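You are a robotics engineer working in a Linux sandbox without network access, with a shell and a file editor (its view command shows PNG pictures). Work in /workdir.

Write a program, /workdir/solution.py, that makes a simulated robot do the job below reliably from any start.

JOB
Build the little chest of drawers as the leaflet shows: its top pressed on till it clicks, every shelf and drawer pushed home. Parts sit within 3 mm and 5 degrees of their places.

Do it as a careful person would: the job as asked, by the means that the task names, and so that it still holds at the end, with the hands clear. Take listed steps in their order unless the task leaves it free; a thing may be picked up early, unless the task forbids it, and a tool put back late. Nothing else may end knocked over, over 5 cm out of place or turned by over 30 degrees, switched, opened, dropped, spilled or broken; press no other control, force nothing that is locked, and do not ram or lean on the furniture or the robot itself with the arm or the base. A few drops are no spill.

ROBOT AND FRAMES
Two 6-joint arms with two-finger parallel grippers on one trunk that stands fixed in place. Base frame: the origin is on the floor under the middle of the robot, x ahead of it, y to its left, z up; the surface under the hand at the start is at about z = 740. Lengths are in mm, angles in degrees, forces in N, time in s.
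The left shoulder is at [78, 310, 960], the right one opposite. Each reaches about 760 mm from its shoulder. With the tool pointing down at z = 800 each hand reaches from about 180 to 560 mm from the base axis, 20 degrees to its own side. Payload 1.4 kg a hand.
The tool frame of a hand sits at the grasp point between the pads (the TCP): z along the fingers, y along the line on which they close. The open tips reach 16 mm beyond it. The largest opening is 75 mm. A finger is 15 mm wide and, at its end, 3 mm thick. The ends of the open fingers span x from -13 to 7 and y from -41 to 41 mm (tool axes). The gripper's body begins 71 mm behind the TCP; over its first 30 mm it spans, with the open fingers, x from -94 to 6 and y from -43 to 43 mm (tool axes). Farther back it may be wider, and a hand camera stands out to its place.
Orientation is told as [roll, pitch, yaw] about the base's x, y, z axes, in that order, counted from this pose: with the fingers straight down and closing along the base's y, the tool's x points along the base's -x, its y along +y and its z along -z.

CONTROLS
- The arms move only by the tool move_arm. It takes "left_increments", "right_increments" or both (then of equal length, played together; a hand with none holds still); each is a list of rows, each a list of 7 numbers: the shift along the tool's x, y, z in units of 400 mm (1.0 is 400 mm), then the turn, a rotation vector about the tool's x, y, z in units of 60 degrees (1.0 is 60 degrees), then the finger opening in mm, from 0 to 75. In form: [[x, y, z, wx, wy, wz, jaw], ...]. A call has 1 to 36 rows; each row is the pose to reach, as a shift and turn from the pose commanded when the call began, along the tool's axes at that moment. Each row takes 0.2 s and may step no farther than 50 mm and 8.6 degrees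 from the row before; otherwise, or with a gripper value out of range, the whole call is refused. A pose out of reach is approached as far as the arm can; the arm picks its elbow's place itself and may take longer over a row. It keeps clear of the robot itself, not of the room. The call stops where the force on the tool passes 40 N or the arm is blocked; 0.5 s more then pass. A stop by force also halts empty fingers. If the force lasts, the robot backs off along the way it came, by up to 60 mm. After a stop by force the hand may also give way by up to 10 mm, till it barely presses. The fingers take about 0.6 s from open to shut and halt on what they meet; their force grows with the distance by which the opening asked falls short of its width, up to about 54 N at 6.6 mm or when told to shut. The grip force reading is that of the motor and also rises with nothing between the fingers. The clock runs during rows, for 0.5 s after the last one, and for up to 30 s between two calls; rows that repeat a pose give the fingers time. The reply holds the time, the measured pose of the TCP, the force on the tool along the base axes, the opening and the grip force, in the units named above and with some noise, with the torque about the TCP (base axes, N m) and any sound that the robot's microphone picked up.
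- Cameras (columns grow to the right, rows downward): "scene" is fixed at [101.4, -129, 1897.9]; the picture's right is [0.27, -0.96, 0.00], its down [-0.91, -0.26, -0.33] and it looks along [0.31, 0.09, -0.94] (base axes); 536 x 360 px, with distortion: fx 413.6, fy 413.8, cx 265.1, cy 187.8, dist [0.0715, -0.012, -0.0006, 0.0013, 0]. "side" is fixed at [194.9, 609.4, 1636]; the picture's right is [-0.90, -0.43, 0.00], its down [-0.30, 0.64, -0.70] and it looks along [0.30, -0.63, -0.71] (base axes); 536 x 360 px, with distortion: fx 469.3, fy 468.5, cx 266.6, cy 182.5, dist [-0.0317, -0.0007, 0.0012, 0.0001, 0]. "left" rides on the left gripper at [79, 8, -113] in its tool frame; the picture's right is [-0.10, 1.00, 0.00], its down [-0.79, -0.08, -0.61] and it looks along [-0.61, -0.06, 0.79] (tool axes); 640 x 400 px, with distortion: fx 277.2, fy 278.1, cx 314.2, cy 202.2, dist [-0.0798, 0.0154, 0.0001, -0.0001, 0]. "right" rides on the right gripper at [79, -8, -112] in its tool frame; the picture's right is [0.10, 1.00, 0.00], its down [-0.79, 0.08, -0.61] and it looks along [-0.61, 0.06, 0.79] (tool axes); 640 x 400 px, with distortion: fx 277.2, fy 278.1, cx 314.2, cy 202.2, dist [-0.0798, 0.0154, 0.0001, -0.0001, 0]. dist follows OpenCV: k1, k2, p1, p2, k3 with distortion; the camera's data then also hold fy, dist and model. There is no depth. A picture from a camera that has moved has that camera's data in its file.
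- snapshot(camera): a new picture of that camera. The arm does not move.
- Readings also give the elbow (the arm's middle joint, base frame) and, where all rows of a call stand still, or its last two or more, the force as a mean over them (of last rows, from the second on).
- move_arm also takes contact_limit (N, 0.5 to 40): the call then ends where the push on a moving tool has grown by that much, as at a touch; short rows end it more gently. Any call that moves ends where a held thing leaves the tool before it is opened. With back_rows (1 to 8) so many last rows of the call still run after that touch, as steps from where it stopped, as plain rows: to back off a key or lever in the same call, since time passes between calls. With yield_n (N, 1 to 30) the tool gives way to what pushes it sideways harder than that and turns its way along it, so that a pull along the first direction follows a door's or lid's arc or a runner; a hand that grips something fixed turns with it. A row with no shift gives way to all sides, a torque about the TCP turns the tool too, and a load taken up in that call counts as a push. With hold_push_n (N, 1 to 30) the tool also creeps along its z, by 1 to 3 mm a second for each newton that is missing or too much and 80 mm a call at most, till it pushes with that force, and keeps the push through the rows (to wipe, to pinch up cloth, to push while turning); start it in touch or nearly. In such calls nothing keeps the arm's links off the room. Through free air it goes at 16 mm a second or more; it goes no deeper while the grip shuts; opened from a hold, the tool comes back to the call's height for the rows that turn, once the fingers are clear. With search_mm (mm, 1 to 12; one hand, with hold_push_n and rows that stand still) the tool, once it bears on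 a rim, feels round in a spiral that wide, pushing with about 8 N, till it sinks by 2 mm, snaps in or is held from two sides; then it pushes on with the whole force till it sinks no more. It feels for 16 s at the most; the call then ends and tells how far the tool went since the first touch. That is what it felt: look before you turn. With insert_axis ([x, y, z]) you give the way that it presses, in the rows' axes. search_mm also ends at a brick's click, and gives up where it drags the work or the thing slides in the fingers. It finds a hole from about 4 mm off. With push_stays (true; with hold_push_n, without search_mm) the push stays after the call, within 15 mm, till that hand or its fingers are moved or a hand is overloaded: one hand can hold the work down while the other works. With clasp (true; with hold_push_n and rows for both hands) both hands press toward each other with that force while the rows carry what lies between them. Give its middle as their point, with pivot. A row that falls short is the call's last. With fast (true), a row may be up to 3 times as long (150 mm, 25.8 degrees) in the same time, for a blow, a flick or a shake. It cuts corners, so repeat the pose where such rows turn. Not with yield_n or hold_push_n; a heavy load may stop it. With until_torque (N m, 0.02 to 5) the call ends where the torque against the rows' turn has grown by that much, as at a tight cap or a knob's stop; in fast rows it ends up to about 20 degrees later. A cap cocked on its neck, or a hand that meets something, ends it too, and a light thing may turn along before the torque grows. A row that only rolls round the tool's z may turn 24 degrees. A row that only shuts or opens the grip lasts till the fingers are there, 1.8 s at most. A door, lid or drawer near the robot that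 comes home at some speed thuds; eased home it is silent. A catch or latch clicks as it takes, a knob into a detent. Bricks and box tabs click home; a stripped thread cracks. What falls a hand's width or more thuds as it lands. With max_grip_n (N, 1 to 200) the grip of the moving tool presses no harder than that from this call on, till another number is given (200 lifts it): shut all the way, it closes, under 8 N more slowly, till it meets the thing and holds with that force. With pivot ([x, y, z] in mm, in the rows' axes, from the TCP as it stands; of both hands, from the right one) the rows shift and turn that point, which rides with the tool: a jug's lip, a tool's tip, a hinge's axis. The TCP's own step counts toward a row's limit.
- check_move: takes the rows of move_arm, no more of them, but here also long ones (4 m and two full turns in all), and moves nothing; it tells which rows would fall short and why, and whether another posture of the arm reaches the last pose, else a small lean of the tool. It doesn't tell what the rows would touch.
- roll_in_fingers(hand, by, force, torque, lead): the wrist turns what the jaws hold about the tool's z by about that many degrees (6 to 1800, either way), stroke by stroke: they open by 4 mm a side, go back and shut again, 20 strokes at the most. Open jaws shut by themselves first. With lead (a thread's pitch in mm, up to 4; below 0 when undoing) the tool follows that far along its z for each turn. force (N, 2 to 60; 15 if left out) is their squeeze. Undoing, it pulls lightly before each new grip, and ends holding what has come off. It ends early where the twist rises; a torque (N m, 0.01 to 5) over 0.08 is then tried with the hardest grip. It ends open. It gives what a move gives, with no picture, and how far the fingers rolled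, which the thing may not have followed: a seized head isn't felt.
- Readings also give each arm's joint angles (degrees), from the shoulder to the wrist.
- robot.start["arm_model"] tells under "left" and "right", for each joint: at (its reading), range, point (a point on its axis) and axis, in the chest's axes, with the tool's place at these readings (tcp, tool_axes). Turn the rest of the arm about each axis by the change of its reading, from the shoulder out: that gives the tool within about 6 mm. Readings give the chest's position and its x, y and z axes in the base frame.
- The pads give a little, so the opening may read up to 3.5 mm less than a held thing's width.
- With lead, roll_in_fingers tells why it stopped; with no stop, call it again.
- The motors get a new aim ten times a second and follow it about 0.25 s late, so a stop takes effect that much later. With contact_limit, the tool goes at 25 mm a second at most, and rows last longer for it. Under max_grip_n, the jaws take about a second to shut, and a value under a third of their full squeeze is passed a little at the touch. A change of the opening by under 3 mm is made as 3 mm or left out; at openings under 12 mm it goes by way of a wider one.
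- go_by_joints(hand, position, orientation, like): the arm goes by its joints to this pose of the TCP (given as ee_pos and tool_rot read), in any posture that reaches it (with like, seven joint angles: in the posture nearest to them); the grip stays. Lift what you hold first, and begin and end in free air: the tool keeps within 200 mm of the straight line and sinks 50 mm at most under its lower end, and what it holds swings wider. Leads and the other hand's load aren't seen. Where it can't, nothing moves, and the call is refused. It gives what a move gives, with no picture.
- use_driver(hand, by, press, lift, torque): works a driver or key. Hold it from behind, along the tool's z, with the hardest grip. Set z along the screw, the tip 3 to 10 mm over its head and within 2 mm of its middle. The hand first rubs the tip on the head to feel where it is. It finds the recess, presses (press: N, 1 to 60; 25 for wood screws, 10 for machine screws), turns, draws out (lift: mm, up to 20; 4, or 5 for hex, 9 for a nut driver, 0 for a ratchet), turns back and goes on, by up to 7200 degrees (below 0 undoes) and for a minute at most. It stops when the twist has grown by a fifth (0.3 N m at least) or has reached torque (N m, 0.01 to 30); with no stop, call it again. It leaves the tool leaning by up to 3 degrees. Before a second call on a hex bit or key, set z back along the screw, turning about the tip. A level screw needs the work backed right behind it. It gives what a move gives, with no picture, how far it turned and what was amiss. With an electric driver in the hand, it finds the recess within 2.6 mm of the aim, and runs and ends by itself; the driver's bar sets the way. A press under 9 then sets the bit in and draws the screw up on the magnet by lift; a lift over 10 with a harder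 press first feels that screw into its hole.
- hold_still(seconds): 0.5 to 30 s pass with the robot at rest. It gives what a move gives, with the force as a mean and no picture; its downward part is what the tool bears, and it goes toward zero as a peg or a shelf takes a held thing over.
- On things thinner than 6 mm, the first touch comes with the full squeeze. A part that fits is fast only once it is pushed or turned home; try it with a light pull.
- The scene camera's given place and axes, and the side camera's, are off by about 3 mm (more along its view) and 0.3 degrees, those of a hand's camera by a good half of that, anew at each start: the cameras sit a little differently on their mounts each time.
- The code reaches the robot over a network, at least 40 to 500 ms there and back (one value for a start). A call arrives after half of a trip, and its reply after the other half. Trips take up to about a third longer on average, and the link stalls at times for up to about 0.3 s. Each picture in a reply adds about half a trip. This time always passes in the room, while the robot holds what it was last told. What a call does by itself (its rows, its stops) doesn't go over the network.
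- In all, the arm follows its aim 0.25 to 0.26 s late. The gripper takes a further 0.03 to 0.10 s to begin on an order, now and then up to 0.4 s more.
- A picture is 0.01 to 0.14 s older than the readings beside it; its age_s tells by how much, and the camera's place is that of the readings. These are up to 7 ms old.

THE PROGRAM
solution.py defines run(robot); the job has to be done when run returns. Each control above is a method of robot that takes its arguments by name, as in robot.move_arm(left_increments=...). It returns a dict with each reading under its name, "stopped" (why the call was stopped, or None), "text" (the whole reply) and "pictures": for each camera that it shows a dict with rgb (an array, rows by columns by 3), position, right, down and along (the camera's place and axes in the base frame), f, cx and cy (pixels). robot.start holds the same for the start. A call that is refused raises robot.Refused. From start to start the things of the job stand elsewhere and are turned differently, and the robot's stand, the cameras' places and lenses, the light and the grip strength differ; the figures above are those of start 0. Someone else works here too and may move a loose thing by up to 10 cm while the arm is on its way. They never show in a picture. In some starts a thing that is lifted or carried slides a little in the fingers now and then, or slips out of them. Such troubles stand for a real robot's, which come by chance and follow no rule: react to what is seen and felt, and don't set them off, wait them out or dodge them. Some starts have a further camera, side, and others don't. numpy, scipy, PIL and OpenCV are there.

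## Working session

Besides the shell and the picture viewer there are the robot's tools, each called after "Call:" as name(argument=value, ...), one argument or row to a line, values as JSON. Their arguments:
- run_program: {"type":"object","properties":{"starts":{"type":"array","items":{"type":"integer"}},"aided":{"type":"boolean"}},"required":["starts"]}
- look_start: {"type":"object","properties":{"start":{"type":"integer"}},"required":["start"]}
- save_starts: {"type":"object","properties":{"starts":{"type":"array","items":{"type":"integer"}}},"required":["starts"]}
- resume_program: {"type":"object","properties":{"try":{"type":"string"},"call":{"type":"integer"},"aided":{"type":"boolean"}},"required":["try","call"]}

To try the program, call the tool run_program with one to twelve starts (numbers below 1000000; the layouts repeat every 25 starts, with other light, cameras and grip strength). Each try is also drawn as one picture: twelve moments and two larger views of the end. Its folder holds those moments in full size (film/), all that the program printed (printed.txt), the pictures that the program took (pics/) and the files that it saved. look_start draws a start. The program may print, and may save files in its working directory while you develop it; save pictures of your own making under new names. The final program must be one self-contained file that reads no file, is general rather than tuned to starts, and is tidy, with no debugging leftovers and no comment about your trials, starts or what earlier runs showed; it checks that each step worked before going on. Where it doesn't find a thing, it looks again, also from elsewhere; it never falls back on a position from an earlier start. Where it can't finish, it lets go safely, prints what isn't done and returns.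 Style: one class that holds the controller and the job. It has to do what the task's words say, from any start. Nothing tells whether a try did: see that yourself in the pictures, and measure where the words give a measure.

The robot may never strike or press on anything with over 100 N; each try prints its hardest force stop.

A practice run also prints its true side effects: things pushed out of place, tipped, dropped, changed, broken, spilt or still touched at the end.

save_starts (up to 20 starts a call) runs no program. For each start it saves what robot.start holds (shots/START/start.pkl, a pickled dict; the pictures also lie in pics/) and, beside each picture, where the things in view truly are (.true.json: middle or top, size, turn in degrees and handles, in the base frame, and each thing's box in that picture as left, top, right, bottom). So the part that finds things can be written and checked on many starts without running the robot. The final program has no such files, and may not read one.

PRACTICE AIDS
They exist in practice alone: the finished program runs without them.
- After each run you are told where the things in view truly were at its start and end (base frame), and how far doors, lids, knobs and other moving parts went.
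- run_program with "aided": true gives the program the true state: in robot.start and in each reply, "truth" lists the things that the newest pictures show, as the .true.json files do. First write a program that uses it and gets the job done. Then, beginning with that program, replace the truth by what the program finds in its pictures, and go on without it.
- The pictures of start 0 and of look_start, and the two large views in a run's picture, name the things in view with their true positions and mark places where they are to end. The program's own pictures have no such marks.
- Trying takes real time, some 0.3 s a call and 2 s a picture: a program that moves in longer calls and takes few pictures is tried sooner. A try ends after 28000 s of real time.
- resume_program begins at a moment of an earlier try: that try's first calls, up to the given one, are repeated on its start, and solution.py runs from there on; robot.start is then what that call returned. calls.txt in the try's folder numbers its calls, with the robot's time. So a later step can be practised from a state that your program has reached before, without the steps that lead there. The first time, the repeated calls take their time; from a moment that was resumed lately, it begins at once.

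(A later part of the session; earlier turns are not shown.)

```bash
cd /workdir && cat s/d_seeing.py s/e_paths.py
```

```text
    # ------------------------------------------------------------ the filter

    def add_state(self, spread):
        first = len(self.covariance)
        self.covariance = np.pad(self.covariance, (0, len(spread)))
        self.covariance[first:, first:] = np.diag(np.square(spread))
        return slice(first, first + len(spread))

    def add_thing(self, kind, colour="wood"):
        thing = SimpleNamespace(kind=kind, colour=colour, shape=SHAPES[kind], parent=None, local=np.eye(4),
                                block=self.add_state(np.zeros(6)), known=False, firm=False, shown=0, support=0, knob=0)
        self.things.append(thing)
        return thing

    def place(self, node):
        """The pose of a thing, a tool or the fixed camera in the base frame."""
        if node is None:
            return np.eye(4)
        return self.tool(node) if hasattr(node, "hand") else self.place(node.parent) @ node.local

    def sensitivity(self, node):
        """How the filter's states move a thing or tool, as a twist in the base frame."""
        result = np.zeros((6, len(self.covariance)))
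        if hasattr(node, "hand"):
            _, points, axes = forward(node, node.joints + joint_errors(node, node.joints))
            turns = adjoint(base_error(node)) @ np.c_[np.cross(points, axes), axes].T
            result[:, node.block] = np.c_[adjoint(pose(place=node.lines[0, :3, 0]))[:, :5], turns,
                                          turns * gravity_torques(node, node.joints), turns * node.backlash, turns,
                                          np.zeros((6, 6))]
        elif node is not None:
            result[:, node.block] = adjoint(self.place(node))
            result += self.sensitivity(node.parent)
        return result

    def camera(self, name):
        """The true pose of a camera and its sensitivity."""
        if name == "scene":
            return self.place(self.scene), self.sensitivity(self.scene)
        arm = self.arms[HANDS.index(name)]
        frame, effect = self.tool(arm) @ arm.mount @ twisted(arm.errors[MOUNT]), self.sensitivity(arm)
        effect[:, arm.block][:, MOUNT] = adjoint(frame)
        return frame, effect

    def shift(self, change):
        for arm in self.arms:
            arm.errors = arm.errors + change[arm.block]
        for node in (self.scene, *self.things):
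            node.local = node.local @ twisted(change[node.block])

    def belief(self):
        return ([arm.errors.copy() for arm in self.arms], [node.local for node in (self.scene, *self.things)],
                self.covariance.copy())

    def restore(self, belief):
        for arm, errors in zip(self.arms, belief[0]):
            arm.errors = errors.copy()
        for node, local in zip((self.scene, *self.things), belief[1]):
            node.local = local
        self.covariance = belief[2].copy()

    def loosen(self, thing, shift, turn):
        """Allows that a thing has moved by about so many mm and degrees, about its own axes."""
        self.covariance[thing.block, thing.block] += np.diag(np.r_[np.ones(3) * shift, np.ones(3) * turn * DEG] ** 2)

    def put(self, thing, parent, local, shift, turn):
        thing.parent, thing.local, thing.known = parent, local, True
        self.covariance[thing.block] = self.covariance[:, thing.block] = 0
        self.loosen(thing, shift, turn)

    def doubt(self, frame, effect):
        """The spread in mm of points around a frame."""
        local = adjoint(inv(frame)) @ effect * np.array([1, 1, 1, 60, 60, 60])[:, None]
        return np.sqrt(np.trace(local @ self.covariance @ local.T))

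    # ------------------------------------------------------------ seeing

    def solids(self):
        """Shape, pose and margin of all that can hide something."""
        found = [(thing.shape, self.place(thing), -.03) for thing in self.things if thing.known]
        for arm in self.arms:
            tool = self.tool(arm)
            found += [(HAND_BODY, tool, 2), *[(FINGER, tool @ frame, 1.5) for frame in finger_frames(arm.gap)]]
        return found

    def unhidden(self, eye, points, solids):
        rays, clear = points.reshape(-1, 3) - eye, np.ones(points[..., 0].size, bool)
        ends = 1 - .3 / np.linalg.norm(rays, axis=1)
        for shape, frame, margin in solids:
            clear[clear] = first_hit(shape, apply(inv(frame), eye), rays[clear] @ frame[:3, :3], margin) > ends[clear]
        return clear.reshape(points.shape[:-1])

    def stretches(self, view, group):
        """Short visible stretches of the things' edges, and how the states move them across the picture."""
        camera, camera_effect = self.camera(view.name)
        edges = np.vstack([apply(inv(camera) @ self.place(thing), thing.shape.edges) for thing in group])
        owners = np.repeat(np.arange(len(group)), [len(thing.shape.edges) for thing in group])
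        length = np.minimum(np.linalg.norm(np.diff(pixels(view, edges), axis=1)[:, 0], axis=1) / 9, 50)
        counts = np.where(length > .4, np.maximum(length.round(), 1), 0).astype(int)
        edge = np.repeat(np.arange(len(edges)), counts)
        rank = np.arange(len(edge)) - np.repeat(np.cumsum(counts) - counts, counts)
        share = (rank[:, None] + (.12, .88)) / counts[edge, None]
        depth = np.maximum(edges[edge, :, 2], 40)
        share = (share * depth[:, :1] / (share * depth[:, :1] + (1 - share) * depth[:, 1:]))[..., None]
        ends = edges[edge, :1] * (1 - share) + edges[edge, 1:] * share
        seen = in_picture(view, ends).all(1)
        seen[seen] = self.unhidden(camera[:3, 3], apply(camera, ends[seen]), self.solids()).all(1)
        edge, ends = edge[seen], ends[seen]
        uv, middle = pixels(view, ends), ends.mean(1)
        normal = unit(uv[:, 1] - uv[:, 0]) @ [[0, 1], [-1, 0]]
        nudged = pixels(view, middle[:, None] + .05 * camera[:3, :3]) - pixels(view, middle)[:, None]
        slope = (nudged * normal[:, None]).sum(2) / .05
        rows = np.c_[slope, np.cross(apply(camera, middle), slope)]
        effect = np.zeros((len(edge), len(self.covariance)))
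        variance = (.35 ** 2 + .2 ** 2 * (slope ** 2).sum(1)) * np.maximum(np.bincount(edge)[edge] / 3, 1)
        for number, thing in enumerate(group):
            mine = owners[edge] == number
            effect[mine] = rows[mine] @ (self.sensitivity(thing) - camera_effect)
            if getattr(thing.parent, "hand", None) == view.name:
                variance[mine] *= 3  # the same view again and again
        return SimpleNamespace(uv=uv, owner=owners[edge], effect=effect, variance=variance)

    def update(self, view, group):
        """Fits a group of things to a picture. Gives the share of edges that fit, or None if too few show."""
        factor = root(self.covariance)
        total, spread = np.zeros(len(factor)), 1.3
        seen = self.stretches(view, group)
        while len(seen.uv) >= 10:
            effect = seen.effect @ factor
            wander = spread * np.percentile(np.linalg.norm(effect, axis=1), 80)
            if wander < 1.2:
                break
            _, sizes, ways = np.linalg.svd(effect, full_matrices=False)
            ways = ways[:int(np.clip((spread * sizes > .5 * np.sqrt(len(effect))).sum(), 1, 7))]
            contrast = edge_profiles(view, seen.uv, int(min(3 * wander + 3, 50)))
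            step = best_shift(contrast, effect @ ways.T, spread, np.clip(wander / 5, .5, 3), self.random) @ ways
            self.shift(factor @ step)
            total, spread = total + step, spread * .3
            seen = self.stretches(view, group)
        for reach in (3, 2):
            if reach == 2:
                seen = self.stretches(view, group)
            if len(seen.uv) < 10:
                return None
            effect, step = seen.effect @ factor, np.zeros(len(factor))
            offsets, trust = nearest_peaks(edge_profiles(view, seen.uv, reach), reach)
            for scale in (.5, .35, .3, .3):
                weights = trust / (1 + ((offsets - effect @ step) / (scale * reach)) ** 2) ** 2 / seen.variance
                information = np.eye(len(factor)) + effect.T @ (effect * weights[:, None])
                step = np.linalg.solve(information, effect.T @ (weights * offsets) - total)
            self.shift(factor @ step)
            total = total + step
        self.covariance = factor @ np.linalg.solve(information, factor.T)
        fits = trust * np.exp(-(offsets - effect @ step) ** 2)
        for number, thing in enumerate(group):
            mine = seen.owner == number
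            thing.shown, thing.support = mine.sum(), fits[mine].sum() / max(mine.sum(), 1)
        self.surprise = np.linalg.norm(total)
        return fits.mean()

    def fit(self, view, group, enough=.35, tries=2):
        """Keeps the best of a few updates if enough edges bear it out."""
        before, results = self.belief(), []
        for _ in range(tries):
            support = self.update(view, group)
            if support is not None:
                results.append((support, self.belief(), [(thing.shown, thing.support) for thing in group]))
            self.restore(before)
            if support is None or support > enough + .2:
                break
        support, after, marks = max(results, key=lambda result: result[0], default=(0, before, [(0, 0)] * len(group)))
        for thing, mark in zip(group, marks):
            thing.shown, thing.support = mark
        if support > enough:
            self.restore(after)
        return support > enough

    def snapshot(self, name):
        view = make_view(name, self.robot.snapshot(camera=name)["pictures"][name])
        if name in HANDS:
            arm = self.arms[HANDS.index(name)]
            self.sense(arm, view.given @ inv(arm.mount))
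        return view

    def family(self, thing):
        return [thing] + [other for other in self.things if other.parent is thing and other.known]

    def look(self, arm):
        """Takes a picture and fits first the things that are known best, then the others one by one."""
        view = self.snapshot(arm.hand)
        known = [thing for thing in self.things if thing.known]
        for thing in self.things:
            thing.shown = thing.support = 0
        limit = max(1.5, self.doubt(*self.camera(arm.hand)))
        for thing in known:
            if thing is not self.board:
                self.loosen(thing, *((.15, .2) if hasattr(thing.parent, "hand") else (.04, .03)))
            thing.firm = self.doubt(self.place(thing), self.sensitivity(thing) - self.sensitivity(thing.parent)) < limit
        firm = [thing for thing in known if thing.firm and getattr(thing.parent, "firm", True)]
        view.trusted = self.fit(view, firm, tries=2 + 2 * (limit > 8)) or limit < 4
        if view.trusted:
            for thing in known:
                if not thing.firm:
                    self.fit(view, [thing] + [child for child in self.family(thing) if child.firm])
            for thing in known:
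                if thing is not self.board and not hasattr(thing.parent, "kind"):
                    self.check(view, thing)
        return view

    def colours(self, view, thing, points, solids=None):
        """The colours at the visible ones of these points of a thing."""
        camera = self.camera(view.name)[0]
        points = apply(self.place(thing), points)
        local = apply(inv(camera), points)
        seen = in_picture(view, local) & self.unhidden(camera[:3, 3], points, solids or self.solids())
        return sample(view.rgb, pixels(view, local[None]))[0, seen]

    def check(self, view, thing):
        """Follows a thing that fits badly: near its old place first, then all over the board."""
        group = self.family(thing)
        shown = sum(member.shown for member in group)
        support = sum(member.shown * member.support for member in group) / max(shown, 1)
        if shown > 20 and support < .5:
            for scale in (1, 3):
                before = self.belief()
                if thing.parent:
                    self.loosen(thing, 1.5 * scale, 2 * scale)
                else:
                    self.loosen(thing, (3 * scale, 3 * scale, .3), (.3, .3, 2.5 * scale))
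                if self.fit(view, group, max(support + .15, .42), 3):
                    return
                self.restore(before)
            if support < .25 and not thing.parent and thing.kind in FACE_HEIGHT:
                thing.known = False
                self.search(view, thing)
        elif thing.kind == "drawer" and shown > 25:
            self.find_knob(view, thing)

    def find_knob(self, view, drawer):
        solids = [solid for solid in self.solids() if solid[0] is not drawer.shape or
                  apart(solid[1], self.place(drawer))[0] > 1] + [(DRAWER_BOX, self.place(drawer), 1)]
        spots = box(-71, -67, -3, 3, 16, 22)
        for sign in (1, -1):
            match = colour_match(self.colours(view, drawer, spots * (sign, 1, 1), solids), "knob").sum() / len(spots)
            drawer.knob += sign * match * (.5 if view.name == "scene" else 1)
        if drawer.knob < 0:
            drawer.knob = -drawer.knob
            self.put(drawer, drawer.parent, drawer.local @ at(yaw=180), (1, 1, .5), 1)

    def candidates(self, view, kind, colour, centre, span, level, yaws, step=2.):
        """Likely poses of a part that stands on this level, found in a plan view of its upper face."""
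        camera = self.camera(view.name)[0]
        xs, ys = (np.arange(c - s, c + s, step) for c, s in zip(centre, span))
        grid = np.stack(np.meshgrid(xs, ys, [level + FACE_HEIGHT[kind]], indexing="ij"), -1)[:, :, 0]
        local = apply(inv(camera), grid)
        solids = [] if kind == "board" else self.solids()
        clear = self.unhidden(camera[:3, 3], grid[::3, ::3] - (0, 0, 1), solids).repeat(3, 0).repeat(3, 1)
        valid = in_picture(view, local) & clear[:len(xs), :len(ys)]
        uv = pixels(view, local)
        plan = cv2.GaussianBlur(sample(view.channels, uv), None, .8)
        dx, dy = np.gradient(plan, axis=(0, 1)) / (cv2.blur(plan[..., 0], (9, 9))[..., None] + .15)
        tensor = np.dstack([(dx * dx - dy * dy).sum(2), 2 * (dx * dy).sum(2)])
        tensor = cv2.GaussianBlur(tensor / (np.linalg.norm(tensor, axis=2, keepdims=True) + .06 ** 2), None, .8)
        maps = (np.dstack([tensor, colour_match(sample(view.rgb, uv), colour)]) * valid[..., None]).astype(np.float32)
        scores = []
        for yaw in yaws:
            template, (high, wide) = face_template(kind, yaw, step)
            padded = np.pad(maps, ((high, high), (wide, wide), (0, 0)))
            scores.append(cv2.matchTemplate(padded, template, cv2.TM_CCORR))
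        scores, found = np.array(scores), []
        for _ in range(5):
            k, i, j = np.unravel_index(scores.argmax(), scores.shape)
            found.append((scores[k, i, j], at(xs[i], ys[j], level, yaws[k])))
            scores[:, max(i - 5, 0):i + 6, max(j - 5, 0):j + 6] = -1
        return found

    def search(self, view, thing, level=None):
        """Looks for a lost thing anywhere around the board."""
        if level is None:
            level = BOARD_TOP + RAIL_HEIGHT * (thing.kind == "shelf")
        before, results = self.belief(), []
        for score, frame in self.candidates(view, thing.kind, thing.colour, self.board.local[:2, 3], (260, 540), level,
                                            np.arange(-90, 90, 4)):
            if score > .5 and not self.overlaps(thing, frame):
                self.put(thing, None, frame, (2.5, 2.5, .3), (.2, .2, 2.5))
                if self.fit(view, self.family(thing), .4) and thing.shown > 15 and self.handle_agrees(view, thing):
                    results.append((score + thing.support, self.belief()))
                thing.known = False
                self.restore(before)
        if results:
            self.restore(max(results, key=lambda result: result[0])[1])
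            thing.known, thing.knob = True, 0
            self.loosen(thing, (1, 1, 1), (1, 1, 1))
            if thing.kind == "drawer":
                self.find_knob(view, thing)
        return thing.known

    def handle_agrees(self, view, thing):
        """The top and the plinth look alike but for the top's dark handle."""
        if thing.kind not in HANDLE_SPOTS or len(self.family(thing)) > 1:
            return True
        height = FACE_HEIGHT[thing.kind]
        handle = self.colours(view, thing, HANDLE_SPOTS[thing.kind])
        face = self.colours(view, thing, box(-55, 55, -45, 45, height, height))
        return min(len(handle), len(face)) > 3 and (handle[:, 1].mean() < .85 * face[:, 1].mean()) == (thing is self.top)

    def overlaps(self, thing, frame):
        points = apply(frame, self.random.uniform(thing.shape.low, thing.shape.high, (60, 3)))
        for other in self.things:
            if other.known and other is not thing and other is not self.board and other.parent is not thing:
                local = apply(inv(self.place(other)), points)
                if ((local > other.shape.low) & (local < other.shape.high)).all(1).mean() > .15:
                    return True
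        return False

    def search_all(self, view):
        missed = set()
        for thing in self.things:
            if not thing.known and thing.kind in FACE_HEIGHT and (thing.kind, thing.colour) not in missed:
                if not self.search(view, thing):
                    missed.add((thing.kind, thing.colour))

    def find_board(self):
        """Finds the parts board and what lies on it in the fixed camera's picture."""
        view = self.snapshot("scene")
        self.covariance[self.scene.block, self.scene.block] *= 1e-4
        before, results = self.belief(), []
        kit = [self.board, *self.uprights, self.back]
        for _, frame in self.candidates(view, "board", "brown", (450, -150), (400, 750), BOARD_TOP,
                                        np.arange(-15, 16, 1.5), 4.):
            self.restore(before)
            self.put(self.board, None, frame, (6, 6, 0), (0, 0, 1))
            for thing in kit[1:]:
                self.put(thing, self.board, RACK_SLOTS[thing.kind], 0, 0)
            self.fit(view, kit, 0)
            results.append((self.board.support, self.belief()))
        support, belief = max(results, key=lambda result: result[0])
        self.restore(belief)
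        if support < .3:
            raise RuntimeError("the parts board was not found")
        self.put(self.board, None, self.board.local, 0, 0)
        self.loosen(self.scene, 1, .1)
        for thing in self.uprights:
            self.loosen(thing, .3, .3)
        self.loosen(self.back, 1.5, 1.5)
        self.search_all(view)

    # ------------------------------------------------------------ free paths

    def other(self, arm):
        return self.right if arm is self.left else self.left

    def moving_points(self, arm, jaw=None):
        """Points of the hand and of what it holds, in the tool's frame."""
        points = hand_points(arm.gap if jaw is None else jaw)
        if arm.load:
            points = np.vstack([points, apply(arm.load.local, SKINS[arm.load.kind])])
        return points

    def clearance(self, points, tools, ignore=()):
        """For each tool pose, how near its points come to the board and the parts that no hand holds (up to 40)."""
        world = np.einsum("nij,pj->npi", tools[:, :3, :3], points) + tools[:, None, :3, 3]
        nearest = np.minimum(world[..., 2] - (BOARD_TOP - 9), 40)
        for thing in self.things:
            if thing.known and not any(thing is skipped for skipped in (*ignore, self.left.load, self.right.load)):
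                local = apply(inv(self.place(thing)), world)
                close = ((local > thing.shape.low - 40) & (local < thing.shape.high + 40)).all(-1)
                nearest[close] = np.minimum(nearest[close], outside(thing.shape, local[close]))
        return nearest.min(1)

    def arm_balls(self, arm, joints):
        """Centres of balls of about 45 mm radius that cover an arm from its elbow on."""
        tools, points, _ = forward(arm, joints)
        hand = np.array([[-44, 0, -160], [-65, 0, -100], [-15, 0, -100], [55, 0, -112], [-20, 0, -35], [-55, 0, -60.]])
        hand = np.einsum("...ij,pj->...pi", tools[..., :3, :3], hand) + tools[..., None, :3, 3]
        links = [points[..., 2, :] * (1 - s) + points[..., 3, :] * s for s in (0, .25, .5, .75, 1)] + [points[..., 4, :]]
        return np.concatenate([np.stack(links, -2), hand], -2)

    def arm_gap(self, arm, joints, other_joints=None):
        """For each row of joint angles, the gap to the other arm."""
        other = self.other(arm)
        theirs = self.arm_balls(other, other.joints if other_joints is None else other_joints).reshape(-1, 3)
        return np.linalg.norm(self.arm_balls(arm, joints)[:, :, None] - theirs, axis=-1).min((1, 2)) - 90

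    def raised(self, arm, tool, height):
        """The pose lifted to a height, and drawn toward the shoulder as far as it must be to stay in reach."""
        inward = unit(arm.lines[0, :2, 0] - tool[:2, 3])
        options = [pose(tool[:3, :3], (*tool[:2, 3] + way * inward, max(height, tool[2, 3]))) @ at(pitch=-lean)
                   for lean in (0, 15) for way in range(0, 200, 20)]
        margins = self.reach_margin(arm, options)
        return options[np.argmax(np.minimum(margins, 2))]

    def travel(self, arm, goal, jaw=None, margin=14):
        """Goes by the joints to a pose, over whatever is in the way."""
        start, other = self.tool(arm), self.other(arm)
        if self.reach_margin(arm, [goal])[0] < -5:
            raise RuntimeError(f"a pose is out of the {arm.hand} arm's reach")
        if not other.load and self.arm_gap(arm, self.solve(arm, [between(start, goal, .5), goal])[0]).min() < 10:
            self.park(other)
        points, best = self.moving_points(arm, max(arm.gap, jaw or 0)), None
        for height in (0, 850, 900, 950, 1000, 1050, 1100):
            corners = self.solve(arm, [self.raised(arm, start, height), self.raised(arm, goal, height), goal])[0]
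            path = []
            for a, b in zip([arm.joints, *corners], corners):
                count = int(np.abs(b - a).max() / (4.5 * DEG) + .9)
                shares = np.arange(1, count + 1) / max(count, 1)
                path += [a + (b - a) * (s - np.sin(2 * np.pi * s) / (8 * np.pi)) for s in shares]
            path = np.array([arm.joints, *path, corners[-1]])
            fine = np.vstack([path[:1], (path[1:] + path[:-1]) / 2, path])
            tools = base_error(arm) @ forward(arm, fine + joint_errors(arm, corners[-1]))[0]
            free = np.minimum(self.clearance(points, tools), np.minimum(self.arm_gap(arm, fine), body_gap(arm, fine)) + margin)
            spare = free.min() - min(margin, free[0] - 3, free[-1] - 3)
            if best is None or spare > best[0]:
                best = spare, path
            if spare >= 0:
                break
        if jaw is not None:
            arm.jaw = float(jaw)
        arm.haven = None
        self.follow(arm, best[1][1:])
        arm.haven = goal
        if not arm.in_step and self.clearance(points, self.tool(arm)[None])[0] > 35:
            self.get_in_step(arm)

    def park(self, arm):
        goal = tool_at(170, arm.side * 460, 1010, arm.side * 20, 5)
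        if apart(self.tool(arm), goal)[0] > 40:
            self.travel(arm, goal)

    def survey(self):
        """Finds the parts, then shows them to each hand's camera from several sides to learn the arms' errors."""
        for arm in self.arms:
            self.get_in_step(arm)
            self.park(arm)
        self.find_board()
        for arm in self.arms:
            trusted = 0
            for spot in TOURS[arm.hand]:
                goal = self.board.local @ tool_at(*spot)
                if self.reach_margin(arm, [goal])[0] > 3:
                    self.travel(arm, goal, margin=30)
                    view = self.look(arm)
                    trusted += view.trusted
                    if view.trusted and trusted > 2:
                        self.search_all(view)
            self.park(arm)
            if trusted < 3:
                raise RuntimeError(f"the {arm.hand} hand's camera does not make out the parts")
```

```bash
cd /workdir && cat s/f_hands.py s/g_job.py dev.py x.py
```

```text
    # ------------------------------------------------------------ taking and leaving

    def locate(self, thing):
        """Looks for a lost thing with the fixed camera, then with the hands' cameras from several sides."""
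        free = [arm for arm in self.arms if not arm.load]
        if not thing.known:
            for arm in free:
                self.park(arm)
            view = self.snapshot("scene")
            self.fit(view, [other for other in self.things if other.known])
            self.search_all(view)
        for arm in free[::-1]:
            for spot in TOURS[arm.hand]:
                goal = self.board.local @ tool_at(*spot)
                if not thing.known and self.merit(arm, [goal], self.moving_points(arm), 25)[0] > 3:
                    self.travel(arm, goal, margin=30)
                    self.search_all(self.look(arm))
        if not thing.known:
            raise RuntimeError(f"the {thing.kind} is not to be found")

    def merit(self, arm, tools, points, room=6, ignore=()):
        """Up to 15: how easily the arm reaches each pose while these points of the tool keep their room."""
        tools = np.array(tools)
        return np.minimum(np.minimum(self.reach_margin(arm, tools), 15),
                          15 * self.clearance(points, tools, ignore) / room)

    def grip_merits(self, arm, thing, choices, frame, targets=()):
        """How well each grip serves for taking a thing at a pose and for bringing it to its targets."""
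        tools, merits = np.array([grip.tool for grip in choices]), np.full(len(choices), 15.)
        for opening in {grip.opening for grip in choices}:
            these = np.array([grip.opening == opening for grip in choices])
            for way in (0, 45):
                merits[these] = np.minimum(merits[these], self.merit(arm, backed_off(thing, frame @ tools[these], way),
                                                                     hand_points(opening), 6, [thing, self.board]))
        for target in targets:
            merits = np.minimum(merits, self.reach_margin(arm, target @ tools))
        return merits

    def confirm(self, arm, thing):
        """Looks whether a thing is still where it was."""
        before = self.place(thing)
        self.look(arm)
        if not thing.known or max(apart(before, self.place(thing))) > 15:
            raise RuntimeError(f"the {thing.kind} is not where it was")

    def grasp(self, arm, thing, choices, targets=()):
        """Closes the fingers on a thing, with the first of the grips that serves well enough."""
        if arm.load is thing:
            return
        self.locate(thing)
        merits = self.grip_merits(arm, thing, choices, self.place(thing), targets)
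        if merits.max() < 0:
            raise RuntimeError(f"the {arm.hand} hand cannot get at the {thing.kind}")
        grip = choices[np.minimum(merits, 8).argmax()]
        self.travel(arm, backed_off(thing, self.place(thing) @ grip.tool, 60), grip.opening)
        self.confirm(arm, thing)
        self.tune_tremor(arm, (0, 0, 0))
        self.settle(arm, backed_off(thing, self.place(thing) @ grip.tool, 32), 2.5, tries=1)
        self.confirm(arm, thing)
        self.settle(arm, self.place(thing) @ grip.tool, 1.8, tries=2)
        self.set_jaw(arm, 0, 6)
        if abs(arm.gap + 1 - grip.width) > 3.5 or arm.gap < 1.2:
            self.set_jaw(arm, grip.opening)
            self.loosen(thing, (3, 3, .5), (.5, .5, 3))
            self.move(arm, backed_off(thing, self.tool(arm), 60))
            raise RuntimeError(f"the fingers missed the {thing.kind}")
        error = inv(grip.tool) @ inv(self.place(thing)) @ self.tool(arm)
        squared = twisted(np.r_[error[:3, 3], rotvec(error[:3, :3])] * (1, 0, 1, 0, 1, 0))
        self.put(thing, arm, inv(grip.tool @ squared), 1.2, 1)
        arm.load, arm.opening = thing, grip.opening

    def carry(self, arm, *frames, **manner):
        """Moves the held thing in straight lines through these poses."""
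        self.move(arm, *[frame @ inv(arm.load.local) for frame in frames], **manner)

    def feed(self, arm, seat, stops, sway=(0, 0, 0)):
        """Leads the held thing, trembling and swaying, through stops: a pose in its seat's frame and the rows to it."""
        last, frames = stops[0][0], []
        for stop, rows in stops:
            frames += [between(last, stop, k / rows) for k in range(1, rows + 1)]
            last = stop
        waves = np.sin(np.outer(np.arange(len(frames)), 2 * np.pi / np.array([5, 7, 5]))) * sway
        frames = [at(*wave) @ frame for wave, frame in zip(waves, frames)] + frames[-1:] * 3
        path = self.joint_path(arm, self.place(self.plinth) @ seat @ np.array(frames) @ inv(arm.load.local))
        self.follow(arm, path, np.r_[np.full(len(waves), self.shake), 1.4, .9, 0])

    def release(self, arm, parent=None, opening=None):
        thing = arm.load
        arm.load, arm.lead = None, np.zeros(6)
        self.follow(arm, [arm.joints] * 2, (0, 0))
        self.put(thing, parent, inv(self.place(parent)) @ self.place(thing), 1.5, 1.5)
        self.set_jaw(arm, opening or arm.opening)

    def set_down(self, arm, frame):
        thing = arm.load
        self.carry(arm, at(z=40) @ self.place(thing))
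        self.travel(arm, at(z=25) @ frame @ inv(thing.local))
        self.look(arm)
        self.settle(arm, at(z=6) @ frame @ inv(thing.local), 2.5)
        self.carry(arm, at(z=-3) @ frame, step=5)
        self.release(arm)
        self.move(arm, at(z=50) @ self.tool(arm), step=20)
        self.look(arm)

    def restage(self, thing):
        """Moves a shelf or drawer to where the left hand gets at its front end, or at least to where it can be turned."""
        kind, plans = thing.kind, []
        stages = self.board.local @ np.array(STAGES[kind])
        rooms = self.clearance(SKINS[kind], stages, [thing, self.board])
        taking = [self.grip_merits(arm, thing, MOVING_GRIPS[kind], self.place(thing)) for arm in self.arms]
        tools = np.array([grip.tool for grip in MOVING_GRIPS[kind]])
        for stage in stages[rooms > 8]:
            worth = self.grip_merits(self.left, thing, FRONT_GRIPS[kind], stage).max()
            for arm, merits in zip(self.arms, taking):
                merit = np.minimum(merits, self.reach_margin(arm, at(z=15) @ stage @ tools)).max()
                plans.append((min(merit, 10) * (1 if worth > 6 else .3), arm, stage))
        if not plans:
            raise RuntimeError(f"there is no room to lay the {kind}")
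        merit, arm, stage = max(plans, key=lambda plan: plan[0])
        self.plan = merit, arm, stage
        self.grasp(arm, thing, MOVING_GRIPS[kind], [at(z=15) @ stage])
        self.set_down(arm, stage)

    def offset(self, thing, seat, point=(0, 0, 0)):
        """How far a point of a thing is from its place, along the axes of its seat in the chest."""
        return apply(inv(self.place(self.plinth) @ seat) @ self.place(thing), point) - point

    def watch(self, arm, point, yaws):
        """Points a hand's camera at a point of the chest, from the first of these sides that suits."""
        frame = self.place(self.plinth) @ at(*point)
        views = np.array([frame @ tool_at(0, 0, 0, yaw, lean) @ at(*-(EYE + distance * GAZE))
                          for yaw in yaws for lean in (42, 32, 22) for distance in (290, 350)])
        merits = np.minimum(self.merit(arm, views, hand_points(75), 30), self.arm_gap(arm, self.solve(arm, views)[0]) / 2)
        if merits.max() > 2:
            self.travel(arm, views[np.minimum(merits, 8).argmax()], 75)
            self.look(arm)

    def look_both(self, arm):
        self.look(arm)
        self.look(self.other(arm))

    def align(self, arm, seat, tip, within):
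        """Brings the tip of the held thing to its place at a seat, going by the cameras."""
        for attempt in range(5):
            self.settle(arm, self.place(self.plinth) @ seat @ inv(arm.load.local), np.min(within),
                        apply(arm.load.local, tip), 2 if attempt else 1)
            self.look_both(arm)
            if np.linalg.norm(self.offset(arm.load, seat, tip) / within) < 1:
                break

    def try_entry(self, arm, seat, plan, scatter):
        """Lines the held thing up, feeds it in and tells whether it went."""
        thing = arm.load
        aim = seat @ at(*np.cross(plan.way, self.random.normal(0, scatter, 3)))
        self.align(arm, aim @ plan.stops[0][0], plan.tips[0], plan.within)
        self.feed(arm, aim, plan.stops, plan.sway)
        self.loosen(thing, .7, 1)
        self.loosen(self.plinth, (.7, .7, 0), (0, 0, .4))
        self.look_both(arm)
        return (np.abs(self.offset(thing, seat @ plan.goal, plan.tips)) < plan.fits).all()

    def back_out(self, arm, seat, plan):
        self.feed(arm, seat, [(plan.stops[-1][0], 1), (at(*plan.way * (plan.way @ plan.stops[0][0][:3, 3] - 3)), 8)])

    def insert(self, arm, seat, plan, watched, yaws):
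        """Brings the held thing into its seat while the other hand watches a point of the chest."""
        thing = arm.load
        self.travel(arm, self.place(self.plinth) @ seat @ at(*-22 * plan.way) @ plan.stops[0][0] @ inv(thing.local))
        self.look(arm)
        self.watch(self.other(arm), watched, yaws)
        self.tune_tremor(arm, apply(thing.local, plan.tips[0]), self.place(self.plinth)[:3, :3] @ plan.way)
        for attempt in range(6):
            if self.try_entry(arm, seat, plan, min(.3 * attempt, 1)):
                return
            self.back_out(arm, seat, plan)
        raise RuntimeError(f"the {thing.kind} does not go in")

    def press(self, arm, force):
        """Builds up a force at the TCP where the hand stands, and eases it off again."""
        shares = np.r_[np.linspace(0, 1, int(np.linalg.norm(force) / 3) + 3), 1, 1]
        self.follow(arm, [arm.joints] * len(shares), np.ones(len(shares)), np.outer(shares, force))
        self.follow(arm, [arm.joints] * len(shares), np.zeros(len(shares)), np.outer(shares[::-1], force))
    # ------------------------------------------------------------ the job

    def face(self, thing, yaw):
        """Of the two ways to regard a symmetric thing, takes the one nearer to a heading."""
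        self.locate(thing)
        if thing.parent is None and abs(wrap(heading(thing.local) - yaw)) > 90:
            self.put(thing, None, thing.local @ at(yaw=180), 1, 1)

    def stash_top(self):
        """Lays the top on the shelves, which makes room for the chest."""
        spot = self.board.local @ at(-90, 271, RAIL_HEIGHT + 6, -90)
        self.face(self.top, -90)
        self.grasp(self.left, self.top, TOP_GRIPS, [spot])
        self.set_down(self.left, spot)

    def choose_site(self):
        """A place for the chest that is clear of the other parts and that both arms can work at."""
        sites = np.array([self.board.local @ at(u, v, 0, yaw)
                          for yaw in (-45, -40, -50, -35) for u in (88, 76) for v in range(150, -40, -10)])
        rim = SKINS["plinth"][SKINS["plinth"][:, 2] == PLINTH_HEIGHT]
        merits = 1.5 * self.clearance(rim, sites, [self.plinth])
        for hand, poses in WORK_POSES.items():
            for tool in poses:
                merits = np.minimum(merits, self.reach_margin(self.arms[HANDS.index(hand)], sites @ tool))
        return sites[merits.argmax()]

    def place_plinth(self):
        arm, plinth, site = self.right, self.plinth, self.choose_site()
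        self.face(plinth, heading(site))
        self.grasp(arm, plinth, PLINTH_GRIPS, [site])
        shifted = pose(self.place(plinth)[:3, :3], site[:3, 3])
        self.carry(arm, at(z=5) @ self.place(plinth), at(z=5) @ shifted, at(z=5) @ site, step=20)
        self.carry(arm, at(z=-3) @ site)
        self.release(arm, opening=58)
        self.loosen(plinth, (2, 2, 0), (0, 0, 2))
        self.move(arm, at(z=50) @ self.tool(arm), step=20)
        self.look(arm)
        distance, angle = apart(plinth.local, site)
        if not plinth.known or distance > 12 or angle > 6:
            raise RuntimeError("the plinth did not get to its place")

    def stand_upright(self, upright, seat):
        arm = self.left
        if arm.load is not upright:
            self.grasp(arm, upright, UPRIGHT_GRIPS, [self.place(self.plinth) @ seat])
            self.carry(arm, at(z=45) @ self.place(upright), step=12)
        self.insert(arm, seat, UPRIGHT_ENTRY, apply(seat, (0, 0, 96)), (90, 75, 60, 105))
        self.feed(arm, seat, [(at(-3, 0, 6), 1), (at(-4, 0, -3), 5)])
        self.release(arm, self.plinth)
        self.move(arm, self.tool(arm) @ at(z=-50), step=20)
        self.put(upright, self.plinth, seat, .4, .3)
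        self.look_both(arm)

    def fit_back(self, back, seat):
        """The left hand takes the panel from the rack and passes it to the right one."""
        if self.right.load is not back:
            self.grasp(self.left, back, BACK_GRIPS)
            self.carry(self.left, at(z=45) @ self.place(back), step=12)
            self.travel(self.left, at(330, 0, 870) @ inv(back.local))
            self.look(self.left)
            self.grasp(self.right, back, BACK_SECOND_GRIPS, [self.place(self.plinth) @ at(z=140) @ seat])
            self.left.load = None
            self.set_jaw(self.left, 40)
            self.move(self.left, self.tool(self.left) @ at(z=-70))
            self.look(self.left)
        self.park(self.left)
        self.insert(self.right, seat, BACK_ENTRY, (61, 0, 160), (0, -15, 15, -30))
        self.feed(self.right, seat, [(BACK_ENTRY.goal, 1), (at(z=16), 14)])
        self.release(self.right, self.plinth, 22)
        self.move(self.right, self.tool(self.right) @ at(z=-50), step=20)
        self.put(back, self.plinth, seat, (.5, .5, 3), .4)
        self.look(self.left)

    def fit_top(self, top, seat):
        arm = self.right
        self.park(self.left)
        if arm.load is not top:
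            self.grasp(arm, top, TOP_GRIPS, [self.place(self.plinth) @ at(z=25) @ seat])
            self.carry(arm, at(z=40) @ self.place(top))
        self.insert(arm, seat, TOP_ENTRY, (0, 0, 150), (0, -15, 15, -30))
        self.heard = ""
        for force in (18, 22, 25, 28, 31, 34):
            try:
                self.press(arm, (0, 0, -force))
            except RuntimeError:
                if not arm.load:
                    raise
            if self.heard:
                break
        self.release(arm, self.plinth)
        self.move(arm, self.tool(arm) @ at(z=-50), step=20)
        self.put(top, self.plinth, seat, .5, .3)
        self.look(self.left)

    def fetch(self, thing, seat):
        """Takes a shelf or drawer by its front end in the left hand."""
        targets = [self.place(self.plinth) @ seat @ at(x) for x in (-160, -60)]
        for _ in range(4):
            if thing.kind == "shelf":
                self.face(thing, -20)
            self.locate(thing)
            if self.grip_merits(self.left, thing, FRONT_GRIPS[thing.kind], self.place(thing), targets).max() > 4:
                break
            self.restage(thing)
        self.grasp(self.left, thing, FRONT_GRIPS[thing.kind], targets)
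        self.carry(self.left, at(z=35) @ self.place(thing))

    def slide_in(self, thing, seat):
        """Feeds a shelf or drawer in as far as the hand has room, and pushes it home with the fingertips."""
        arm = self.left
        if thing.parent is not self.plinth:
            if arm.load is not thing:
                self.fetch(thing, seat)
            plan = SHELF_ENTRY if thing.kind == "shelf" else DRAWER_ENTRIES[thing.colour]
            self.insert(arm, seat, plan, apply(seat, (-85, 0, 15)), (90, 75, 60, 105))
            stops = np.array([at(x) for x in range(-88, -20, 4)])
            room = self.clearance(hand_points(arm.opening), self.place(self.plinth) @ seat @ stops @ inv(thing.local))
            self.feed(arm, seat, [(plan.goal, 1), (stops[np.minimum.accumulate(room) > 6][-1], 8)])
            self.release(arm, self.plinth)
            self.move(arm, at(*self.place(self.plinth)[:3, :3] @ (-65, 0, 5)) @ self.tool(arm), step=20)
            self.look_both(arm)
        self.push_home(thing, seat)

    def push_home(self, thing, seat):
        arm, pusher = self.left, PUSHERS[thing.kind]
        start = at(self.offset(thing, seat)[0] - 28) @ pusher
        self.travel(arm, self.place(self.plinth) @ seat @ start, 26)
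        self.tune_tremor(arm, (0, 0, 0), self.place(self.plinth)[:3, 0])
        self.look(arm)
        frame = self.place(self.plinth) @ seat
        self.settle(arm, frame @ start, 2)
        count = int(-self.offset(thing, seat)[0] / 6) + 6
        tools = [frame @ between(start, at(1) @ pusher, min(k / count, 1)) for k in range(1, count + 9)]
        force = np.outer(np.r_[np.zeros(count - 2), np.linspace(0, 2.5, 7), 2.5, 2.5, 2.5], frame[:3, 0])
        self.follow(arm, self.joint_path(arm, tools), np.r_[np.full(count + 7, 1.5), 0], force)
        reached = (inv(frame) @ self.tool(arm) @ inv(pusher))[:3, 3]
        self.reached = reached
        self.move(arm, frame @ at(-45) @ pusher, step=20)
        self.put(thing, self.plinth, seat @ at(min(reached[0], 0)), (2, .6, .5), .4)
        self.loosen(self.plinth, (.7, .7, 0), (0, 0, .4))
        self.look_both(arm)
        if abs(self.offset(thing, seat)[0]) > 2:
            raise RuntimeError(f"the {thing.kind} is not home")

    def steps(self):
        """The leaflet's steps, each as a name, a method and its arguments."""
        yield "look the parts over", self.survey
        yield "lay the top aside", self.stash_top
        yield "set the plinth", self.place_plinth
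        for upright, y in zip(self.uprights, (-PITCH, 0, PITCH)):
            yield f"stand the {upright.kind}", self.stand_upright, upright, at(0, y, PLINTH_HEIGHT)
        yield "slide the back down", self.fit_back, self.back, at(np.mean(BACK_GROOVE), 0, PLINTH_HEIGHT)
        yield "press the top on", self.fit_top, self.top, at(z=PLINTH_HEIGHT + PANEL_HEIGHT)
        shelves = sorted(self.shelves, key=lambda shelf: shelf.local[1, 3])
        for shelf, (z, y) in zip(shelves, product(GROOVES, (-33, 33))):
            yield "slide a shelf in", self.slide_in, shelf, at(0, y, PLINTH_HEIGHT + z + .5)
        for drawer, y in zip(self.drawers, (-33, 33) * 3):
            yield (f"slide a {drawer.colour} drawer in", self.slide_in, drawer,
                   at(0, y, PLINTH_HEIGHT + DRAWER_FLOORS[drawer.colour] + .4))

    def recover(self):
        """Draws the hands back into free air after a mishap."""
        for arm in self.arms:
            try:
                self.move(arm, at(z=30) @ self.tool(arm) if arm.haven is None else arm.haven, step=20)
            except RuntimeError as trouble:
                print(f"While backing off, {trouble}.")
            if not arm.in_step:
                self.get_in_step(arm)

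    def attempt(self, name, step, *arguments):
        for _ in range(6):
            try:
                step(*arguments)
                return True
            except RuntimeError as trouble:
                print(f"While trying to {name}, {trouble}.")
                self.recover()
        return False

    def build(self):
        for name, *step in self.steps():
            if not self.attempt(name, *step):
                print(f"Not done: {name}, and all that follows.")
                break
        for arm in self.arms:
            self.park(arm)


import pickle, time, traceback, copy
RESUME = None


class Spy:
    def __init__(s, robot):
        s.r = robot; s.start = robot.start; s.Refused = robot.Refused; s.calls = 0; s.last = robot.start; s.truth = robot.start.get('truth'); s.wait = 0
    def __getattr__(s, name):
        def call(**k):
            t = time.time(); s.calls += 1
            r = getattr(s.r, name)(**k); s.wait += time.time() - t
            if name == 'snapshot':
                s.truth = r.get('truth'); s.meta = {a: b for a, b in r['pictures'][k['camera']].items() if a != 'rgb'}
            else: s.last = r
            return r
        return call


def nm(b, t):
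    return t.kind[:5].strip() + (t.colour[0] + str(b.drawers.index(t) % 2) if t.kind == 'drawer' else str([x is t for x in b.shelves].index(True)) if t.kind == 'shelf' else '') if t.kind != 'drawer' else t.colour[0] + str([x is t for x in b.drawers].index(True) % 2)


class Dev(ChestBuilder):
    def __init__(s, robot):
        s.out = open('log.txt', 'w'); s.states = open('states.pkl', 'wb'); s.t0 = time.time()
        s.moves = open('moves.pkl', 'wb')
        if RESUME:
            s.robot = Spy(robot); s.unpack(open(RESUME, 'rb').read()); s.robot.calls = int(RESUME.split('_')[-1][:-4])
        else: super().__init__(Spy(robot))
    def say(s, *a):
        print('[%d]' % s.robot.calls, *[np.round(x, 1).tolist() if isinstance(x, np.ndarray) else '%.2f' % x if isinstance(x, float) else x for x in a], file=s.out, flush=True)
    def state(s): return {k: v for k, v in s.__dict__.items() if k not in ('robot', 'out', 'states', 'moves')}
    def pack(s):
        d = s.state()
        for t in s.things: t.shape = None
        raw = pickle.dumps(d)
        for t in s.things: t.shape = SHAPES[t.kind]
        return raw
    def unpack(s, raw):
        s.__dict__.update(pickle.loads(raw))
        for t in s.things: t.shape = SHAPES[t.kind]
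    def snapshot(s, name):
        view = super().snapshot(name); s.before = None; raw = s.pack(); s.before = raw
        return view
    def dump(s, view):
        before, s.before = s.before, None
        pickle.dump(dict(call=s.robot.calls, cam=view.name, meta=s.robot.meta, before=before, after=s.pack(), truth=s.robot.truth), s.states); s.states.flush()
    def look(s, arm, *a, **k):
        c0 = s.camera(arm.hand)[0]; t = time.process_time()
        view = super().look(arm, *a, **k); s.dump(view)
        s.say('look', arm.hand[0], '' if view.trusted else 'UNTRUSTED', 'cam moved %.1f %.2f' % apart(c0, s.camera(arm.hand)[0]), ' '.join('%s:%d/%.0f' % (nm(s, x), x.shown, 100 * x.support) for x in s.things if x.shown), 'lost:' + ','.join(nm(s, x) for x in s.things if not x.known), '%.1fs' % (time.process_time() - t))
        return view
    def find_board(s):
        try: super().find_board()
        finally:
            s.dump(SimpleNamespace(name='scene')); s.say('board', s.board.local[:2, 3], heading(s.board.local), 'lost:' + ','.join(nm(s, x) for x in s.things if not x.known))
    def search(s, view, thing, *a, **k):
        r = super().search(view, thing, *a, **k); s.say('search', nm(s, thing), r, s.place(thing)[:3, 3], heading(s.place(thing))); return r
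    def send(s, arm, commands):
        try: super().send(arm, commands)
        finally: s.sent(arm, commands)
    def sent(s, arm, commands):
        L = s.robot.last
        pickle.dump(dict(call=s.robot.calls, hand=arm.hand, cmd=np.array(commands[-1]), q=arm.joints, f=L[arm.hand + '_ft_force'], t=L[arm.hand + '_ft_torque'], gap=arm.gap, grip=L[arm.hand + '_grip_force'], text=L['text']), s.moves); s.moves.flush()
        if L['stopped']: s.say('STOPPED', arm.hand, L['stopped'])
        odd = [l for l in L['text'].split('\n') if not l.startswith(('clock', 'left_', 'right_', 'chest ', 'stops so far', 'left joints', 'right joints'))]
        if odd: s.say('TEXT', odd)
        if np.linalg.norm(L[arm.hand + '_ft_force']) > 20: s.say('FORCE', np.array(L[arm.hand + '_ft_force']))
    def settle(s, arm, goal, *a, **k):
        n = s.robot.calls; r = super().settle(arm, goal, *a, **k); T = s.tool(arm)
        s.say('settle', arm.hand[0], s.robot.calls - n, 'err', T[:3, 3] - goal[:3, 3], rotvec(T[:3, :3] @ goal[:3, :3].T) / DEG); return r
    def set_jaw(s, arm, jaw, *a, **k):
        super().set_jaw(arm, jaw, *a, **k); s.say('jaw', arm.hand[0], jaw, arm.gap, s.robot.last[arm.hand + '_grip_force'])
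    def grasp(s, arm, thing, choices, targets=()):
        if thing.known and arm.load is not thing:
            m = s.grip_merits(arm, thing, choices, s.place(thing), targets); k = np.minimum(m, 8).argmax(); s.say('grip', arm.hand[0], nm(s, thing), int(k), float(m[k]), s.place(thing)[:3, 3], heading(s.place(thing)))
        super().grasp(arm, thing, choices, targets)
    def offset(s, thing, seat, point=(0, 0, 0)):
        r = super().offset(thing, seat, point); s.say('  offset', nm(s, thing), point, r); return r
    def attempt(s, name, step, *a):
        def logged(*a):
            try: step(*a)
            except RuntimeError as e: s.say('TROUBLE', name, e); raise
        s.say('STEP', name)
        import io, contextlib
        with contextlib.redirect_stdout(io.StringIO()): r = super().attempt(name, logged, *a)
        s.stepno = getattr(s, 'stepno', 0) + 1; s.checkpoint('s%d' % s.stepno); return r
    def steps(s):
        return [x for x in super().steps()][s.stepno:] if RESUME else super().steps()
    def push_home(s, thing, seat):
        try: super().push_home(thing, seat)
        finally: s.say('PUSHED', nm(s, thing), getattr(s, 'reached', 0), ChestBuilder.offset(s, thing, seat))
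    def checkpoint(s, name):
        s.before = None; open('ck_%s_%d.pkl' % (name, s.robot.calls), 'wb').write(s.pack()); s.say('CHECKPOINT', name, 'real %.0f wait %.0f cpu %.0f' % (time.time() - s.t0, s.robot.wait, time.process_time()))
    def report(s):
        for arm in s.arms: e = arm.errors; s.say(arm.hand, 'base', e[:3], e[3:5] / DEG, 'off', e[OFFSET] / DEG, 'lash', e[LASH] / DEG * 10, 'mount', e[MOUNT][:3], 'bias', arm.bias / DEG)
        for t in s.things: s.say(nm(s, t), t.known, s.place(t)[:3, 3], heading(s.place(t)), 'knob', float(t.knob))


def run(robot):
    b = Dev(robot)
    try: script(b)
    except Exception:
        b.say(traceback.format_exc()); print(traceback.format_exc().splitlines()[-1])
    b.checkpoint('end'); b.report()
EXTRA={'right side':(1.4,2.1),'divider':(1.4,2.1),'left side':(1.4,2.1),'back':(1.4,2.1,1.4,2.1),'top':(1.4,),'shelf':(2.1,),'drawer':(2.1,)}
def try_entry(s,arm,seat,plan,scatter):
    t=arm.load
    def one(scatter):
        n=s.robot.calls; ok=ChestBuilder.try_entry(s,arm,seat,plan,scatter)
        rot=rotvec((inv(s.place(s.plinth)@seat)@s.place(t))[:3,:3])/DEG
        s.say('TRIAL',{'drawer':'D'+str(t.colour)[0],'top':'T','back':'B','shelf':'S'}.get(t.kind,'U'),int(s.shake>1.5),int(ok),s.robot.calls-n,np.zeros(3),ChestBuilder.offset(s,t,seat@plan.goal,plan.tips[0]),rot)
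        return ok
    if not hasattr(t,'tried'):
        t.tried=1
        for s.shake in EXTRA[t.kind]: one(0); s.back_out(arm,seat,plan)
    s.shake=1.4 if t.kind in('shelf','drawer') and s.random.random()<.7 else 2.1
    return one(scatter)
Dev.try_entry=try_entry
def script(b):
    b.build()
```

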